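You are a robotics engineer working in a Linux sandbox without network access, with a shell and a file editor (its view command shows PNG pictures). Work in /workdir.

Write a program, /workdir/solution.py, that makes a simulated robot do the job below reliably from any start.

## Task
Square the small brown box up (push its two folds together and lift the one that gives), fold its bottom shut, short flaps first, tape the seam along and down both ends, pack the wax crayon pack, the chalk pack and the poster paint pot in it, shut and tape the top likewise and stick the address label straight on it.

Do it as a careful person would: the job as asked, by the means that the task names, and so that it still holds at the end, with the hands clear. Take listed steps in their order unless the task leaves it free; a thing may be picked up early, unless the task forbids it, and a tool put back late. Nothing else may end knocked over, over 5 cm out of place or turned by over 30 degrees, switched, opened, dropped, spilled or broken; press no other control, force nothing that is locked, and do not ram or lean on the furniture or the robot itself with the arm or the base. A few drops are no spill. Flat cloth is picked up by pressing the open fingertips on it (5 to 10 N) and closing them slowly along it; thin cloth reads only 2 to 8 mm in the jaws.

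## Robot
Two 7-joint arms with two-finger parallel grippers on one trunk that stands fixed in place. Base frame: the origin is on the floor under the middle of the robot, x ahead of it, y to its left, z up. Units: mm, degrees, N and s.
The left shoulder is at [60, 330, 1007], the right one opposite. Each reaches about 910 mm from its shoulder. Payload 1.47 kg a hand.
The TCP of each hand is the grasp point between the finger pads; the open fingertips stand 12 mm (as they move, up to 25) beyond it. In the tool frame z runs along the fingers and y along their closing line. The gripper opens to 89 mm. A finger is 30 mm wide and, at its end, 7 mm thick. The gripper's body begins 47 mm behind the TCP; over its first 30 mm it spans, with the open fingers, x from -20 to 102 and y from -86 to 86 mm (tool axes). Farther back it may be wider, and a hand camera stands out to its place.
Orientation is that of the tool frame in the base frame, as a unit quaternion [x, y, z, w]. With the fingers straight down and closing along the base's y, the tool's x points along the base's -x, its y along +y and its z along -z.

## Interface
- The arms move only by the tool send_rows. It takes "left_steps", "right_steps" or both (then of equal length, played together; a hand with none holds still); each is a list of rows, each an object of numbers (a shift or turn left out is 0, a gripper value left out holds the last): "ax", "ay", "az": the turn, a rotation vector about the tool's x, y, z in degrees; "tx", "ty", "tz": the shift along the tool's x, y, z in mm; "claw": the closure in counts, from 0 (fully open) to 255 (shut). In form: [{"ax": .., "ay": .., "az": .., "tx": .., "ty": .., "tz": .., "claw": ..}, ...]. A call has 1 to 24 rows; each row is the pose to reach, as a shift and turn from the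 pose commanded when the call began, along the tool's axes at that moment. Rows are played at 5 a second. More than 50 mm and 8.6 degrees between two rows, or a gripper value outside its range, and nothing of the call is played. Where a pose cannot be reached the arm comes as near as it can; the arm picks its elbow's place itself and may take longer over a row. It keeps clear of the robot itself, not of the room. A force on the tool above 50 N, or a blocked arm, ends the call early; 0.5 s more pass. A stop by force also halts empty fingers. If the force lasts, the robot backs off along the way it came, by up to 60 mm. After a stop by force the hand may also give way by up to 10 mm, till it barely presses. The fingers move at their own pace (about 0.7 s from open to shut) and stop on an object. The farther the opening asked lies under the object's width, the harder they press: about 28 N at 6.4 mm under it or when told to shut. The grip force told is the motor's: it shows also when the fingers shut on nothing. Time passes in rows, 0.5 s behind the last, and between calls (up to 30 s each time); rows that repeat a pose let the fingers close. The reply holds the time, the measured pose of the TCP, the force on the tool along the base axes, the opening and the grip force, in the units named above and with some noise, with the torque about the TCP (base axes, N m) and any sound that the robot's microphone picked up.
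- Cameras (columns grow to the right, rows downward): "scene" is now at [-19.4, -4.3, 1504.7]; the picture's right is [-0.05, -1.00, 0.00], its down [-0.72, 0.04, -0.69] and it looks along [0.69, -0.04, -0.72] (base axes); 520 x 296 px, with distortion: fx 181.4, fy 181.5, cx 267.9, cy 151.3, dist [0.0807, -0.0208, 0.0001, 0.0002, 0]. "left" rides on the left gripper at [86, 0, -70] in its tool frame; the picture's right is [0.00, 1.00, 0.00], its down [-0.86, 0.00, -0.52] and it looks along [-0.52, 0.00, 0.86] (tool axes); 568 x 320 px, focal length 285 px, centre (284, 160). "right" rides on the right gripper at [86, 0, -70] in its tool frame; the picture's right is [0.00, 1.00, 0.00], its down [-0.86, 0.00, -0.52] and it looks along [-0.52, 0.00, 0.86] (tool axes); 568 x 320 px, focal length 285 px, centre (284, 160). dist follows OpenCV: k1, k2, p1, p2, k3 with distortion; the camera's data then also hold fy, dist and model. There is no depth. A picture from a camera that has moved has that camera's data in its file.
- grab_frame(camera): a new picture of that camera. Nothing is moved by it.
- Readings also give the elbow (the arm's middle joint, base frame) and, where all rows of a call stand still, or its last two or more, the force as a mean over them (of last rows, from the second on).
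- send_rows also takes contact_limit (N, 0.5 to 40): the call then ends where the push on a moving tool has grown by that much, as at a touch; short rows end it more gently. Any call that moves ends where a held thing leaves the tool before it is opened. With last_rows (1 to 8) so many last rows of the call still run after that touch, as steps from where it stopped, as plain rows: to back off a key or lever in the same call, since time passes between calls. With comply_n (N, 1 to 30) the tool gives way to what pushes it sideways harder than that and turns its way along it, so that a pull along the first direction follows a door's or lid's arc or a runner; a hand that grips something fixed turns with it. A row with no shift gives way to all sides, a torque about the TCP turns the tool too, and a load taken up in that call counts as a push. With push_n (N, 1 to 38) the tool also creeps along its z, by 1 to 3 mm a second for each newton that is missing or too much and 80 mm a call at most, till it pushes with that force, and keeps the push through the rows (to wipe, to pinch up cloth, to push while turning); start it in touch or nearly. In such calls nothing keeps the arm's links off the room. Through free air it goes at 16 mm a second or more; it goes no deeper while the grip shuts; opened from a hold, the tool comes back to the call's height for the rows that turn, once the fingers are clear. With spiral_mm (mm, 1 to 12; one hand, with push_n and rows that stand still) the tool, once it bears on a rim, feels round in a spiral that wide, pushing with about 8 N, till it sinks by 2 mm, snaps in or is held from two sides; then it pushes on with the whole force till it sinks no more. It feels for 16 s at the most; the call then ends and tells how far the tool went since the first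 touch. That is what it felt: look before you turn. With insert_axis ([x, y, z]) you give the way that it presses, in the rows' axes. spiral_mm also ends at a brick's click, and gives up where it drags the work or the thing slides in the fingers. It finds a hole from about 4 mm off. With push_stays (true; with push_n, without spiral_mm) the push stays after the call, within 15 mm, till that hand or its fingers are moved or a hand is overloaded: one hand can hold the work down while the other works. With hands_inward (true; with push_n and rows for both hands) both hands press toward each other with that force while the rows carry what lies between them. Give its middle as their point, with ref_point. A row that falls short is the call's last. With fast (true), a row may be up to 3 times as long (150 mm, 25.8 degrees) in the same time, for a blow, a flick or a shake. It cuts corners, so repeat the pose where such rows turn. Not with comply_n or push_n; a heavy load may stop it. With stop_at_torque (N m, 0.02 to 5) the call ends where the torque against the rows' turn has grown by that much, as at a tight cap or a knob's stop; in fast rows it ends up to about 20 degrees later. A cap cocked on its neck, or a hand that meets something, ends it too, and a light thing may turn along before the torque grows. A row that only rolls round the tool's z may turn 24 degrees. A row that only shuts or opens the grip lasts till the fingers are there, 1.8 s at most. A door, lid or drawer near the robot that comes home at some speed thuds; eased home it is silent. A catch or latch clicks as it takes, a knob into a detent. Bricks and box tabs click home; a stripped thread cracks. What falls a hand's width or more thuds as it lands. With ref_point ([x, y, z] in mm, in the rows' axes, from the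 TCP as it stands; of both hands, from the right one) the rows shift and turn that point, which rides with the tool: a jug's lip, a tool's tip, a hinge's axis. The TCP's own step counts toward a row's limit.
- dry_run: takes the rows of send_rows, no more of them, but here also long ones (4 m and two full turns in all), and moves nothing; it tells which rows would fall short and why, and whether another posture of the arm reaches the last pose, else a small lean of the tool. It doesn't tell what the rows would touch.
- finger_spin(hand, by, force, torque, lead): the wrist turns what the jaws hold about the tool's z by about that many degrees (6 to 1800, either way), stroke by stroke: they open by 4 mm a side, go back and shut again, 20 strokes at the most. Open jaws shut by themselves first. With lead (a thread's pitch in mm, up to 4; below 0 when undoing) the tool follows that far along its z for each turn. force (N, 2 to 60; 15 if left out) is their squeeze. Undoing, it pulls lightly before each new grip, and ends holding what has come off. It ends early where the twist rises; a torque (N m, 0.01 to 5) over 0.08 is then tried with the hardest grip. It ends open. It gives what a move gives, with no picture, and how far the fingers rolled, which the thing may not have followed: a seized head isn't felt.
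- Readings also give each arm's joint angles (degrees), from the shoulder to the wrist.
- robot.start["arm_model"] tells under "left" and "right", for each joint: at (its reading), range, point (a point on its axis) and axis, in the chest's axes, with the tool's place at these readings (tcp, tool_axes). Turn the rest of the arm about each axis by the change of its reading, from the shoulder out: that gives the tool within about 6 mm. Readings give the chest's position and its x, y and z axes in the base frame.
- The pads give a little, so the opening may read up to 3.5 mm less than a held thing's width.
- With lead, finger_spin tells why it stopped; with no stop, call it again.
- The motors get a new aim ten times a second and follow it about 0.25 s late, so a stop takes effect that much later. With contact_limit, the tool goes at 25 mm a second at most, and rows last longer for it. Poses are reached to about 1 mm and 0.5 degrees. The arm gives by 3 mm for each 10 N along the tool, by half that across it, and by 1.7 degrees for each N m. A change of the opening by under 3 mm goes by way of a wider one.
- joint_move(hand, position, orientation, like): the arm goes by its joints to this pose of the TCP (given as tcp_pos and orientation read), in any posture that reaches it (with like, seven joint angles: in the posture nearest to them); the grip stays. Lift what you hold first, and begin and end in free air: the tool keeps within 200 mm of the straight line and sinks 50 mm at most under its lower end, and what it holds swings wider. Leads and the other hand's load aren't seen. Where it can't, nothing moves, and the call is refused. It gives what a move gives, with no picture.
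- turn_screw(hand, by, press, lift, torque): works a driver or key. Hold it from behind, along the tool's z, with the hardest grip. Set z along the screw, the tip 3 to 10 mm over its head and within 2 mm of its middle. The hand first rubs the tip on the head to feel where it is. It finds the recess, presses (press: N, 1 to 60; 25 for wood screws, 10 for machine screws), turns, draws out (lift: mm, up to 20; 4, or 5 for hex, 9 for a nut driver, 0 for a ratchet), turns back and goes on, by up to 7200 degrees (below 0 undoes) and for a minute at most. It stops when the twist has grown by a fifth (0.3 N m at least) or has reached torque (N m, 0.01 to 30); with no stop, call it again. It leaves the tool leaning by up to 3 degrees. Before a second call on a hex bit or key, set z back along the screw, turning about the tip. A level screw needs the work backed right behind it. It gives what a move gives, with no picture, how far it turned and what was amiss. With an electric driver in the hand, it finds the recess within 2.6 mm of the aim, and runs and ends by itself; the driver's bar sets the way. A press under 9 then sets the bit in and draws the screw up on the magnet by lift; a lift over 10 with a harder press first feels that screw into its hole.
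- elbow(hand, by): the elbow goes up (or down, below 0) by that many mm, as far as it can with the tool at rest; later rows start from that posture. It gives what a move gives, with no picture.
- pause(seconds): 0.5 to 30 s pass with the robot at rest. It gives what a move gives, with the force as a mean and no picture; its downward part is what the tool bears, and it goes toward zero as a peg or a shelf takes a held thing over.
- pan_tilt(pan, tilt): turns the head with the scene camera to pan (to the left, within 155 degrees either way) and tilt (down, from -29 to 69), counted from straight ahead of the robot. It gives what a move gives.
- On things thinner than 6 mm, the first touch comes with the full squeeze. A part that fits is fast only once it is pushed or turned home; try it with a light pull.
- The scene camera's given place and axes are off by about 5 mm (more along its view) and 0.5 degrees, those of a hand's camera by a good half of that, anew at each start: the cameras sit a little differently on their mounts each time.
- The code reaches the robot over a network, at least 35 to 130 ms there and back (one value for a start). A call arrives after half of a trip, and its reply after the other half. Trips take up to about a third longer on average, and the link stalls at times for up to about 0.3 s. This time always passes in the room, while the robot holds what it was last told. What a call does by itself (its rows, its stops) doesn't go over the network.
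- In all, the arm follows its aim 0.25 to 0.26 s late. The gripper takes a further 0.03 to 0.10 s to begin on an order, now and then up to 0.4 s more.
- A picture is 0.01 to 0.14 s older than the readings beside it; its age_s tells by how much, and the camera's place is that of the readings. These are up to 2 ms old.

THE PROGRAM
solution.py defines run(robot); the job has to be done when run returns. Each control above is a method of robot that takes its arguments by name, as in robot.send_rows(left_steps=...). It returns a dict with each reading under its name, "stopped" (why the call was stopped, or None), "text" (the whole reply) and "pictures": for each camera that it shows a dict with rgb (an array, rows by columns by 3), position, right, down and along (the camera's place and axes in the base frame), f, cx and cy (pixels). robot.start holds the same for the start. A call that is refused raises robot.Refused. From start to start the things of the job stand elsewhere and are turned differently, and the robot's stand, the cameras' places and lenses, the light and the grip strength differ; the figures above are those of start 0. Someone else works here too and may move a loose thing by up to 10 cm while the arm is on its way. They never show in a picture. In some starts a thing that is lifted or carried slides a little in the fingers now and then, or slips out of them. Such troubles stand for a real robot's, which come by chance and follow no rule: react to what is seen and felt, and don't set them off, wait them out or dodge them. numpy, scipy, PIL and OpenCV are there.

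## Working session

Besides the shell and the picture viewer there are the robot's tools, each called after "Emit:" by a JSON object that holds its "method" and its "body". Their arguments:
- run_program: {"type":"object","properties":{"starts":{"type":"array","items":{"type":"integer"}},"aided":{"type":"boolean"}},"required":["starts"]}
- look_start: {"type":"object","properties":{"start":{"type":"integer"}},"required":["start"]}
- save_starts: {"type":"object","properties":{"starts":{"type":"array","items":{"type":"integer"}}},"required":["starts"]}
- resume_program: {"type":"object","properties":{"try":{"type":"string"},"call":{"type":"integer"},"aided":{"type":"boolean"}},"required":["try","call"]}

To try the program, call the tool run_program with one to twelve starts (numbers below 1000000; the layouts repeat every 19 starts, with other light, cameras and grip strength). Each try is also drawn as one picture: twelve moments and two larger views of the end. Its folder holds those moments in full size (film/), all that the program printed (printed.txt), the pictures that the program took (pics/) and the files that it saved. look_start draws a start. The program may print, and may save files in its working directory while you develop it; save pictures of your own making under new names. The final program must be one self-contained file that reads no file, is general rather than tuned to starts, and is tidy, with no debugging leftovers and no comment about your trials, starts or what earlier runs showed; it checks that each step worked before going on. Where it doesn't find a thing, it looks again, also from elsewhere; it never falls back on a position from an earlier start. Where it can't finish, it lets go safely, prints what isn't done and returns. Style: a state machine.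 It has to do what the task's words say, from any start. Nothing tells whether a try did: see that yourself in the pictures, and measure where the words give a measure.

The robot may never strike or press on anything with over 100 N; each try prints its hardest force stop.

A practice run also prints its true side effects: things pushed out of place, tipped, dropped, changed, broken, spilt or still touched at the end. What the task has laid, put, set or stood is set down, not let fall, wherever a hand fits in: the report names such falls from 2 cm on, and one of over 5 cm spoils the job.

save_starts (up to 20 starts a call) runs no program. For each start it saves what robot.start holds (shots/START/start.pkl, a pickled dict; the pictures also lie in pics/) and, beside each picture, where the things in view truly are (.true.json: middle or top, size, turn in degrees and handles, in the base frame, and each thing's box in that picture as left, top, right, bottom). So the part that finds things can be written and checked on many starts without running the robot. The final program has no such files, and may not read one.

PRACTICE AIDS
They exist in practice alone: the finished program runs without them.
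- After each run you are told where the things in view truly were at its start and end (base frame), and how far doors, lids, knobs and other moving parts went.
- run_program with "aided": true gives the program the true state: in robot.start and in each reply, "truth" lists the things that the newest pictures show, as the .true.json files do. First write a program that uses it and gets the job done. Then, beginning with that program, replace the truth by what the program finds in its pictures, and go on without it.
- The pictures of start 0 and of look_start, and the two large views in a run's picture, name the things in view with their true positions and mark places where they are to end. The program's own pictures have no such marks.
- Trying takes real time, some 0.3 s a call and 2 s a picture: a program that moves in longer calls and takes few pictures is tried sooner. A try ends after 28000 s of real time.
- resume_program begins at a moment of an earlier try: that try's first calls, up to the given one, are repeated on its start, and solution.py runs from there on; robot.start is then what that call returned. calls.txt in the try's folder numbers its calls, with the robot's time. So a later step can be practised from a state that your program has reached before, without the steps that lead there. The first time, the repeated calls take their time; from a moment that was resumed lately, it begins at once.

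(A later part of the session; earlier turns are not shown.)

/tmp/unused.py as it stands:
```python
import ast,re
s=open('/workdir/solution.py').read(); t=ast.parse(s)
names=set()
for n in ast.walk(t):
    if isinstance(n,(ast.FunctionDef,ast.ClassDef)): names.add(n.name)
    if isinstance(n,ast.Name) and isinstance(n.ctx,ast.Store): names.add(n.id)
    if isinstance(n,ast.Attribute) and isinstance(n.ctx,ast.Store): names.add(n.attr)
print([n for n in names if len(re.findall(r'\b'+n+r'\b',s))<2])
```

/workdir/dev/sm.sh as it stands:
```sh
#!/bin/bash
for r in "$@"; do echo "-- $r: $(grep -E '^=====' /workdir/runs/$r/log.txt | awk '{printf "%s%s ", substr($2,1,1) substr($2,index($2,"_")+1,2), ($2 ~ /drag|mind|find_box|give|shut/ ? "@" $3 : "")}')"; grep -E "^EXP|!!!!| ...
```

```bash
cd /workdir && dev/sm.sh 090_start321 090_start305 2>&1 | tail -80
```

```text
-- 090_start321: ssu fbo sup sup fsh flo hfl cfl tgu lgu tgu agu tta lgu cta tov sfl fgo ffe ppa fgo ffe sdo fgo ffe ppa mgo@285 fgo ddr@306 fgo ffe ppa mgo@342 fgo ddr@363 fgo ffe ppa fgo mgo@425 fgo mgo@450 fgo mgo@475 fgo mgo@503 fgo gup@526 
42 SEE box sup 0.83 620 -416 732 a0.5 opened 54 err 1.5 -1.6 -0.5 51.7 BIG;107 SEE tape gun sup 0.96 644 -644 759 a9.8  err -56.0 30.1 -0.2 BIG;drop poster paint pot right 574 -50 990;283 RAISED the right hand lost its load t624.1 ['590 421 1059', '592 -110 991'] None ['thud', 'thud'];!!!!! TROUBLE 283 [1730] the right hand lost its load;304 SEE poster paint pot sup 0.37 611 -181 758 a-1.6  err 201.4 -223.8 0.0 BIG;304 SEE poster paint pot sup 0.43 609 -100 754 a-89.6  err 198.9 -143.1 0.0 BIG;304 SEE poster paint pot sup 0.64 616 -274 758 a-7.0  err 205.9 -316.9 0.0 BIG;304 SEE poster paint pot sup 0.43 609 -100 754 a-89.6  err 198.9 -143.1 0.0 BIG;304 SEE poster paint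 pot sup 0.35 613 -274 754 a250.5  err 203.4 -317.2 0.0 BIG;304 SEE poster paint pot sup 0.40 785 -89 758 a-2.5  err 375.3 -131.7 0.0 BIG;304 SEE poster paint pot sup 0.22 627 -167 754 a57.4  err 217.0 -210.3 0.0 BIG;304 SEE poster paint pot sup 0.80 608 -275 758 a1.1  err 198.2 -317.8 0.0 BIG;304 SEE poster paint pot sup 0.44 614 -267 754 a172.1  err 203.8 -310.0 0.0 BIG;304 SEE poster paint pot sup 0.46 613 -275 754 a173.3  err 202.8 -317.6 0.0 BIG;329 SEE poster paint pot sup 0.31 723 -105 758 a39.4  err 313.1 -147.7 0.0 BIG;329 SEE poster paint pot sup 0.36 642 -101 754 a-90.4  err 232.5 -143.8 0.0 BIG;329 SEE poster paint pot sup 0.58 484 -197 758 a20.9  err 74.3 -240.0 0.0 BIG;329 SEE poster paint pot sup 0.43 644 -101 754 a-88.9  err 233.8 -143.8 0.0 BIG;329 SEE poster paint pot sup 0.40 785 -90 758 a-0.7  err 375.0 -133.5 0.0 BIG;329 SEE poster paint pot sup 0.20 668 -137 754 a250.9  err 258.5 -179.7 0.0 BIG;329 SEE poster paint pot sup 0.75 612 -277 758 a59.8  err 201.7 -320.5 0.0 BIG;329 SEE poster paint pot sup 0.45 614 -267 754 a172.0  err 204.0 -310.0 0.0 BIG;329 SEE poster paint pot sup 0.48 614 -267 754 a172.2  err 203.8 -310.2 0.0 BIG;drop wax crayon pack right 664 -154 990;340 RAISED the right hand lost its load t743.3 ['590 417 1058', '649 -216 992'] None ['thud', 'thud'];!!!!! TROUBLE 340 [1730] the right hand lost its load;361 SEE poster paint pot sup 0.36 593 -168 758 a-1.7  err 183.4 -210.9 0.0 BIG;361 SEE poster paint pot sup 0.17 600 -186 754 a146.4  err 190.0 -229.5 0.0 BIG;361 SEE poster paint pot sup 0.58 485 -194 758 a36.2  err 74.8 -237.1 0.0 BIG;361 SEE poster paint pot sup 0.26 587 -188 754 a233.8  err 177.0 -231.0 0.0 BIG;361 SEE poster paint pot sup 0.40 767 -90 758 a-2.2  err 356.8 -133.5 0.0 BIG;361 SEE poster paint pot sup 0.21 627 -167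 754 a57.7  err 217.0 -210.1 0.0 BIG;361 SEE poster paint pot sup 0.80 611 -277 758 a12.4  err 201.4 -319.5 0.0 BIG;361 SEE poster paint pot sup 0.47 615 -268 754 a172.0  err 205.4 -310.5 0.0 BIG;361 SEE poster paint pot sup 0.44 616 -267 754 a171.5  err 205.5 -310.3 0.0 BIG;386 SEE poster paint pot sup 0.33 709 218 758 a-2.8  err 299.0 174.6 0.0 BIG;386 SEE poster paint pot sup 0.16 588 -188 754 a234.2  err 178.1 -230.7 0.0 BIG;386 SEE poster paint pot sup 0.59 620 -268 758 a-6.6  err 210.0 -311.1 0.0 BIG;386 SEE poster paint pot sup 0.26 588 -188 754 a233.3  err 177.6 -230.9 0.0 BIG;386 SEE poster paint pot sup 0.30 769 -89 758 a-1.3  err 358.6 -131.8 0.0 BIG;386 SEE poster paint pot sup 0.22 628 -168 754 a56.0  err 217.6 -211.2 0.0 BIG;386 SEE poster paint pot sup 0.65 612 -275 758 a4.5  err 202.2 -318.5 0.0 BIG;386 SEE poster paint pot sup 0.47 614 -267 754 a171.9  err 203.9 -310.5 0.0 BIG;386 SEE poster paint pot sup 0.47 613 -276 754 a172.4  err 202.8 -319.1 0.0 BIG;417 SEE poster paint pot sup 0.33 709 217 758 a-1.4  err 299.2 174.0 0.0 BIG;417 SEE poster paint pot sup 0.20 588 -187 754 a234.2  err 178.0 -230.3 0.0 BIG;417 SEE poster paint pot sup 0.64 485 -197 758 a7.9  err 74.8 -240.5 0.0 BIG;417 SEE poster paint pot sup 0.30 527 -178 754 a140.8  err 117.3 -221.3 0.0 BIG;417 SEE poster paint pot sup 0.32 490 -208 754 a6.7  err 80.5 -251.5 0.0 BIG;417 SEE poster paint pot sup 0.45 785 -88 758 a-1.3  err 374.9 -130.9 0.0 BIG;417 SEE poster paint pot sup 0.26 626 -167 754 a55.6  err 216.3 -209.7 0.0 BIG;417 SEE poster paint pot sup 0.65 601 -220 758 a2.2  err 191.3 -262.6 0.0 BIG;417 SEE poster paint pot sup 0.12 540 -36 754 a3.1  err 129.9 -79.4 0.0 BIG;417 SEE poster paint pot sup 0.19 590 -197 754 a251.1  err 180.4 -239.7 0.0 BIG;419 SEE poster paint pot sup 0.47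 770 -88 758 a9.0  err 359.5 -131.3 0.0 BIG;419 SEE poster paint pot sup 0.33 586 -188 754 a231.1  err 176.2 -231.2 0.0 BIG;421 SEE poster paint pot sup 0.53 788 -86 758 a-2.9  err 377.6 -128.8 0.0 BIG;421 SEE poster paint pot sup 0.27 586 -187 754 a232.3  err 176.1 -229.6 0.0 BIG;423 SEE poster paint pot sup 0.37 597 -168 758 a-0.6  err 186.7 -210.7 0.0 BIG;423 SEE poster paint pot sup 0.23 588 -189 754 a233.9  err 178.1 -232.1 0.0 BIG;!!!!! TROUBLE 423 [1638] the poster paint pot is nowhere to be seen;442 SEE poster paint pot sup 0.34 758 -108 758 a-1.9  err 348.4 -151.4 0.0 BIG;442 SEE poster paint pot sup 0.17 600 -187 754 a145.7  err 190.1 -229.8 0.0 BIG;442 SEE poster paint pot sup 0.67 485 -196 758 a26.0  err 74.6 -238.9 0.0 BIG;442 SEE poster paint pot sup 0.25 600 -187 754 a145.2  err 189.7 -229.7 0.0 BIG;442 SEE poster paint pot sup 0.33 511 -170 754 a7.8  err 101.0 -212.8 0.0 BIG;442 SEE poster paint pot sup 0.35 766 -87 758 a-1.3  err 355.7 -130.5 0.0 BIG;442 SEE poster paint pot sup 0.19 760 -104 754 a-1.7  err 350.2 -147.1 0.0 BIG;442 SEE poster paint pot sup 0.60 594 -217 758 a1.2  err 183.5 -260.5 0.0 BIG;442 SEE poster paint pot sup 0.14 769 -157 754 a57.2  err 359.3 -200.4 0.0 BIG;444 SEE poster paint pot sup 0.50 599 -157 758 a-0.5  err 188.8 -200.1 0.0 BIG;444 SEE poster paint pot sup 0.30 587 -188 754 a230.0  err 177.2 -230.9 0.0 BIG;446 SEE poster paint pot sup 0.71 788 -82 758 a-6.0  err 377.7 -125.0 0.0 BIG;446 SEE poster paint pot sup 0.27 587 -188 754 a232.3  err 176.9 -230.7 0.0 BIG;446 SEE poster paint pot sup 0.23 773 -100 754 a-2.9  err 363.0 -142.9 0.0 BIG;!!!!! TROUBLE 448 [1640] no hand gets at the goods;467 SEE poster paint pot sup 0.61 912 -90 758 a-3.0  err 501.5 -133.0 0.0 BIG;467 SEE poster paint pot sup 0.23 791 -300 754 a18.8  err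 381.3 -343.3 0.0 BIG;467 SEE poster paint pot sup 0.13 864 -78 754 a78.1  err 454.0 -121.2 0.0 BIG;467 SEE poster paint pot sup 0.52 792 -63 758 a79.9  err 381.9 -105.8 0.0 BIG;467 SEE poster paint pot sup 0.27 588 -188 754 a237.8  err 178.3 -231.3 0.0 BIG;467 SEE poster paint pot sup 0.61 912 -90 758 a-3.0  err 501.5 -133.0 0.0 BIG;467 SEE poster paint pot sup 0.28 964 -331 754 a221.7  err 554.2 -373.7 0.0 BIG;467 SEE poster paint pot sup 0.09 924 -90 754 a81.7  err 513.8 -133.0 0.0 BIG;467 SEE poster paint pot sup 0.50 656 -265 758 a-6.9  err 246.4 -307.6 0.0 BIG;467 SEE poster paint pot sup 0.27 778 -312 754 a-15.2  err 368.1 -354.5 0.0 BIG;469 SEE poster paint pot sup 0.67 912 -92 758 a-5.4  err 502.1 -134.8 0.0 BIG;469 SEE poster paint pot sup 0.33 587 -188 754 a232.7  err 177.2 -230.5 0.0 BIG;469 SEE poster paint pot sup 0.10 869 -76 754 a148.6  err 459.3 -119.2 0.0 BIG;471 SEE poster paint pot sup 0.69 916 -72 758 a6.9  err 506.2 -115.3 0.0 BIG;471 SEE poster paint pot sup 0.24 771 -373 754 a13.7  err 360.5 -415.6 0.0 BIG;471 SEE poster paint pot sup 0.07 936 -100 754 a223.3  err 525.7 -142.5 0.0 BIG;!!!!! TROUBLE 473 [1640] no hand gets at the goods;492 SEE poster paint pot sup 0.54 796 -30 758 a-42.9  err 386.0 -73.4 0.0 BIG;492 SEE poster paint pot sup 0.20 792 -304 754 a18.2  err 381.7 -346.5 0.0 BIG;492 SEE poster paint pot sup 0.43 752 -104 758 a16.2  err 342.3 -147.1 0.0 BIG;492 SEE poster paint pot sup 0.21 770 -312 754 a-26.5  err 360.2 -355.0 0.0 BIG;492 SEE poster paint pot sup 0.56 911 -90 758 a11.3  err 500.7 -133.3 0.0 BIG;492 SEE poster paint pot sup 0.27 789 -296 754 a12.4  err 378.6 -339.1 0.0 BIG;492 SEE poster paint pot sup 0.64 908 -52 758 a7.9  err 498.1 -94.7 0.0 BIG;492 SEE poster paint pot sup 0.28 796 -229 754 a68.3  err 386.4 -272.2 0.0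 BIG;492 SEE poster paint pot sup 0.08 864 -4 754 a246.1  err 453.6 -46.6 0.0 BIG;494 SEE poster paint pot sup 0.47 916 -69 758 a7.1  err 506.5 -112.0 0.0 BIG;494 SEE poster paint pot sup 0.25 971 -336 754 a-52.7  err 560.7 -378.7 0.0 BIG;496 SEE poster paint pot sup 0.55 1038 -168 758 a6.6  err 628.5 -210.8 0.0 BIG;496 SEE poster paint pot sup 0.41 754 -302 754 a11.7  err 344.3 -344.5 0.0 BIG;498 SEE poster paint pot sup 0.69 912 -86 758 a9.1  err 501.8 -129.3 0.0 BIG;498 SEE poster paint pot sup 0.25 974 -337 754 a-36.8  err 564.5 -379.9 0.0 BIG;498 SEE poster paint pot sup 0.12 934 -73 754 a82.8  err 523.9 -116.1 0.0 BIG;!!!!! TROUBLE 501 [1640] a pose was out of reach;520 SEE poster paint pot sup 0.61 915 -67 758 a9.4  err 505.2 -109.7 0.0 BIG;520 SEE poster paint pot sup 0.21 792 -299 754 a22.2  err 382.5 -342.5 0.0 BIG;520 SEE poster paint pot sup 0.10 938 -94 754 a93.9  err 527.9 -137.5 0.0 BIG;520 SEE poster paint pot sup 0.45 840 -144 758 a7.8  err 429.7 -187.3 0.0 BIG;520 SEE poster paint pot sup 0.23 771 -312 754 a-26.2  err 361.2 -354.6 0.0 BIG;520 SEE poster paint pot sup 0.61 915 -67 758 a9.4  err 505.2 -109.7 0.0 BIG;520 SEE poster paint pot sup 0.24 966 -328 754 a-57.9  err 556.3 -370.5 0.0 BIG;520 SEE poster paint pot sup 0.10 938 -94 754 a93.9  err 527.9 -137.5 0.0 BIG;520 SEE poster paint pot sup 0.38 915 -127 758 a9.5  err 504.7 -170.3 0.0 BIG;520 SEE poster paint pot sup 0.20 730 -310 754 a-36.4  err 320.0 -353.0 0.0 BIG;522 SEE poster paint pot sup 0.73 915 -92 758 a7.8  err 504.8 -135.2 0.0 BIG;522 SEE poster paint pot sup 0.24 1000 -373 754 a-53.9  err 590.2 -416.4 0.0 BIG;522 SEE poster paint pot sup 0.14 857 -39 754 a161.9  err 447.3 -82.2 0.0 BIG;!!!!! TROUBLE 524 [1640] no hand gets at the goods;
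-- 090_start305: ssu fbo sup sup fsh flo hfl cfl tgu lgu tgu agu tta lgu cta tov sfl fgo ffe ppa fgo ffe sdo fgo ffe ppa mgo@286 fgo ffe sdo fgo ffe ppa fgo ffe ppa mgo@382 fgo ffe sdo fgo ffe ppa mgo@445 fgo mgo@474 fgo mgo@499 fgo ddr@521 mgo@526 fgo mgo@551 fgo mgo@574 fgo gup@597 
42 SEE box sup 0.86 651 -385 732 a-3.4 opened 53 err 0.7 -1.0 -0.4 50.6 BIG;drop wax crayon pack right 616 -53 990;284 RAISED the right hand lost its load t655.6 ['589 418 1057', '619 -81 989'] None ['snap', 'thud'];!!!!! TROUBLE 284 [1730] the right hand lost its load;drop poster paint pot right 608 -77 990;380 RAISED the right hand lost its load t832.4 ['587 419 1061', '619 -114 990'] None ['thud', 'thud'];!!!!! TROUBLE 380 [1730] the right hand lost its load;drop poster paint pot right 645 -158 990;443 RAISED the right hand lost its load t943.6 ['592 422 1059', '646 -160 990'] None ['thud', 'thud'];!!!!! TROUBLE 443 [1730] the right hand lost its load;464 SEE poster paint pot sup 0.34 747 -35 758 a30.9  err 29.6 13.2 0.0 BIG;464 SEE poster paint pot sup 0.19 737 -57 754 a-17.1  err 19.9 -8.6 0.0 BIG;464 SEE poster paint pot sup 0.57 489 -198 758 a34.0  err -228.1 -149.8 0.0 BIG;464 SEE poster paint pot sup 0.27 755 -50 754 a9.3  err 38.1 -1.8 0.0 BIG;464 SEE poster paint pot sup 0.36 695 -91 758 a31.6  err -21.8 -42.9 0.0 BIG;464 SEE poster paint pot sup 0.30 748 -55 754 a16.8  err 31.3 -6.9 0.0 BIG;464 SEE poster paint pot sup 0.55 662 -238 758 a23.6  err -54.8 -189.9 0.0 BIG;464 SEE poster paint pot sup 0.39 727 -7 754 a67.8  err 10.0 40.7 0.0 BIG;466 SEE poster paint pot sup 0.47 750 -41 758 a31.9  err 33.3 6.5 0.0 BIG;466 SEE poster paint pot sup 0.40 713 -92 754 a254.6  err -4.1 -43.8 0.0 BIG;468 SEE poster paint pot sup 0.47 744 -79 758 a32.8  err 26.5 -31.1 0.0 BIG;468 SEE poster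 paint pot sup 0.41 722 -94 754 a269.8  err 5.0 -46.1 0.0 BIG;470 SEE poster paint pot sup 0.78 652 -295 758 a30.4  err -64.7 -247.4 0.0 BIG;470 SEE poster paint pot sup 0.22 714 -90 754 a253.5  err -2.6 -42.0 0.0 BIG;470 SEE poster paint pot sup 0.14 654 -330 754 a113.8  err -62.8 -281.8 0.0 BIG;!!!!! TROUBLE 472 [1640] no hand gets at the goods;491 SEE poster paint pot sup 0.38 655 -299 758 a30.6  err -62.4 -250.8 0.0 BIG;491 SEE poster paint pot sup 0.17 742 -65 754 a-26.7  err 25.5 -16.5 0.0 BIG;491 SEE poster paint pot sup 0.41 756 -33 758 a31.2  err 38.9 14.6 0.0 BIG;491 SEE poster paint pot sup 0.29 755 -45 754 a16.4  err 37.7 3.0 0.0 BIG;491 SEE poster paint pot sup 0.45 749 -42 758 a30.2  err 31.9 6.1 0.0 BIG;491 SEE poster paint pot sup 0.32 748 -55 754 a17.1  err 31.1 -7.2 0.0 BIG;491 SEE poster paint pot sup 0.42 591 -311 758 a29.9  err -126.0 -263.1 0.0 BIG;491 SEE poster paint pot sup 0.24 748 -16 754 a26.3  err 31.1 31.8 0.0 BIG;493 SEE poster paint pot sup 0.60 790 -526 758 a30.0  err 73.0 -477.9 0.0 BIG;493 SEE poster paint pot sup 0.38 712 -91 754 a255.0  err -5.4 -43.0 0.0 BIG;495 SEE poster paint pot sup 0.38 504 -594 758 a30.4  err -213.1 -546.3 0.0 BIG;495 SEE poster paint pot sup 0.36 721 -94 754 a268.4  err 4.4 -45.9 0.0 BIG;497 SEE poster paint pot sup 0.67 659 -297 758 a30.5  err -57.9 -248.9 0.0 BIG;497 SEE poster paint pot sup 0.27 752 -45 754 a16.8  err 34.8 2.7 0.0 BIG;497 SEE poster paint pot sup 0.12 654 -333 754 a101.2  err -62.9 -284.6 0.0 BIG;!!!!! TROUBLE 497 [1638] the poster paint pot is nowhere to be seen;516 SEE poster paint pot sup 0.41 746 -35 758 a26.4  err 29.3 13.0 0.0 BIG;516 SEE poster paint pot sup 0.18 729 -91 754 a285.8  err 11.5 -43.1 0.0 BIG;516 SEE poster paint pot sup 0.43 762 -297 758 a33.0  err 45.0 -249.1 0.0 BIG;516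 SEE poster paint pot sup 0.27 755 -45 754 a16.1  err 37.7 2.9 0.0 BIG;516 SEE poster paint pot sup 0.60 782 -236 758 a33.1  err 65.0 -187.7 0.0 BIG;516 SEE poster paint pot sup 0.28 748 -54 754 a17.9  err 31.1 -6.1 0.0 BIG;516 SEE poster paint pot sup 0.55 662 -238 758 a29.1  err -55.5 -189.6 0.0 BIG;516 SEE poster paint pot sup 0.24 660 -402 754 a270.0  err -56.8 -354.5 0.0 BIG;518 SEE poster paint pot sup 0.70 780 -529 758 a29.8  err 63.3 -481.3 0.0 BIG;518 SEE poster paint pot sup 0.38 711 -92 754 a252.4  err -5.6 -43.6 0.0 BIG;518 SEE poster paint pot sup 0.19 794 -459 754 a-98.7  err 77.1 -411.5 0.0 BIG;524 SEE poster paint pot sup 0.08 776 -507 758 a14.4  err 59.2 -459.4 0.0 BIG;524 SEE poster paint pot sup 0.16 781 -510 754 a17.9  err 64.2 -462.1 0.0 BIG;!!!!! TROUBLE 524 [1675] the poster paint pot is no longer where it was;545 SEE poster paint pot sup 0.33 664 -277 758 a29.1  err -53.4 -228.7 0.0 BIG;545 SEE poster paint pot sup 0.19 757 -289 754 a11.4  err 40.3 -240.8 0.0 BIG;545 SEE poster paint pot sup 0.43 654 -298 758 a30.1  err -63.0 -250.3 0.0 BIG;545 SEE poster paint pot sup 0.21 780 -328 754 a13.1  err 62.5 -279.6 0.0 BIG;545 SEE poster paint pot sup 0.33 977 -303 758 a30.5  err 259.8 -255.5 0.0 BIG;545 SEE poster paint pot sup 0.23 790 -273 754 a12.9  err 73.0 -225.4 0.0 BIG;545 SEE poster paint pot sup 0.53 604 -578 758 a27.4  err -113.0 -530.3 0.0 BIG;545 SEE poster paint pot sup 0.38 628 -651 754 a214.0  err -88.9 -602.8 0.0 BIG;547 SEE poster paint pot sup 0.62 732 -672 758 a30.4  err 14.6 -623.7 0.0 BIG;547 SEE poster paint pot sup 0.51 685 -681 754 a-33.4  err -31.9 -633.3 0.0 BIG;547 SEE poster paint pot sup 0.49 684 -684 754 a263.4  err -32.6 -635.8 0.0 BIG;!!!!! TROUBLE 549 [1640] no hand gets at the goods;568 SEE poster paint pot sup 0.23 634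 -402 754 a441.5  err -82.9 -354.4 0.0 BIG;568 SEE poster paint pot sup 0.00 660 -708 758 a263.4  err -56.6 -659.8 0.0 BIG;568 SEE poster paint pot sup 0.23 634 -402 754 a441.5  err -82.9 -354.4 0.0 BIG;568 SEE poster paint pot sup 0.00 660 -708 758 a263.4  err -56.6 -659.8 0.0 BIG;568 SEE poster paint pot sup 0.00 660 -708 754 a263.4  err -56.6 -659.8 0.0 BIG;568 SEE poster paint pot sup 0.00 660 -708 758 a263.4  err -56.6 -659.8 0.0 BIG;568 SEE poster paint pot sup 0.35 628 -651 754 a214.4  err -89.0 -602.8 0.0 BIG;568 SEE poster paint pot sup 0.53 604 -578 758 a263.2  err -113.3 -530.1 0.0 BIG;570 SEE poster paint pot sup 0.50 684 -686 754 a263.1  err -33.2 -637.7 0.0 BIG;570 SEE poster paint pot sup 0.75 736 -658 758 a262.7  err 19.0 -610.5 0.0 BIG;570 SEE poster paint pot sup 0.50 683 -684 754 a261.8  err -33.5 -636.3 0.0 BIG;!!!!! TROUBLE 572 [1640] no hand gets at the goods;591 SEE poster paint pot sup 0.16 644 -412 754 a442.7  err -72.7 -364.1 0.0 BIG;591 SEE poster paint pot sup 0.00 659 -708 758 a261.8  err -57.5 -660.3 0.0 BIG;591 SEE poster paint pot sup 0.16 644 -412 754 a442.7  err -72.7 -364.1 0.0 BIG;591 SEE poster paint pot sup 0.00 659 -708 758 a261.8  err -57.5 -660.3 0.0 BIG;591 SEE poster paint pot sup 0.00 659 -708 754 a261.8  err -57.5 -660.3 0.0 BIG;591 SEE poster paint pot sup 0.00 659 -708 758 a261.8  err -57.5 -660.3 0.0 BIG;591 SEE poster paint pot sup 0.35 628 -650 754 a213.9  err -89.3 -602.4 0.0 BIG;591 SEE poster paint pot sup 0.57 604 -578 758 a258.7  err -113.1 -530.4 0.0 BIG;593 SEE poster paint pot sup 0.50 684 -687 754 a266.8  err -32.6 -639.1 0.0 BIG;593 SEE poster paint pot sup 0.75 735 -665 758 a261.7  err 17.7 -617.0 0.0 BIG;593 SEE poster paint pot sup 0.52 685 -686 754 a266.3  err -32.4 -638.1 0.0 BIG;!!!!! TROUBLE 595 [1640] no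 hand gets at the goods;
```

```bash
cd /workdir && cat dev/build.py && wc -l src/*.py && ls runs | tail -30
```

```text
"""build.py [--truth] [--stop state[:n]] [--resume mem_file] [--final]"""
import sys,glob,re,os
a=sys.argv[1:]; opt=lambda k,d=None: a[a.index(k)+1] if k in a else d
src=''.join(open(f).read() for f in sorted(glob.glob('/workdir/src/[a-d]_*.py')))
if '--final' not in a:
    st=opt('--stop','none').split(':'); mem=None; call=0
    if opt('--resume'):
        m=re.match(r'mem_(\d+)_(\w+)\.txt',os.path.basename(opt('--resume'))); call=int(m.group(1)); mem=(opt('--state',m.group(2)),open(opt('--resume')).read())
    job=src[src.index('\nclass Job'):]; states=sorted({n for n in re.findall(r'"(\w+)"',src[src.index('HOME = {'):]) if f'    def {n}(self):' in job})
    src+=f"\nSTATES={states}; TRUTH={'--truth' in a}; STOP={[st[0],int(st[1]) if len(st)>1 else 1]}; CALL0={call}; PEEK={opt('--peek','').split(':')}; MEMORY={mem!r}\n"+open('/workdir/dev/harness.py').read()+(open(opt('--extra')).read() if opt('--extra') else '')
open('/workdir/solution.py','w').write(src); compile(src,'solution.py','exec'); print('built',src.count('\n'),'lines')
  467 src/a_geometry.py
  184 src/b_arms.py
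  210 src/c_vision.py
  108 src/c_where.py
  908 src/d_job.py
 1877 total
086_start313
087_start314
087_start315
087_start316
087_start317
087_start318
087_start319
087_start320
087_start321
087_start322
087_start323
088_start195
088_start310
088_start316
088_start319
088_start323
089_start195
089_start305
089_start310
089_start316
089_start318
089_start323
090_start195
090_start305
090_start307
090_start311
090_start314
090_start318
090_start321
090_start323
```

```bash
cd /workdir && dev/py dev/build.py --final && grep -n "log(\|EXP\|Dev\.\|open(\|truth" solution.py; dev/py /tmp/unused.py; cp solution.py dev/solution_091.py; rm -rf src_091; cp -r src src_091; wc solution.py
```

```text
built 1877 lines
668:            "white": lambda: np.log(rgb.min(axis=-1) + 4) / 0.3}[tint]()
[]
 1877 11058 94411 solution.py
```

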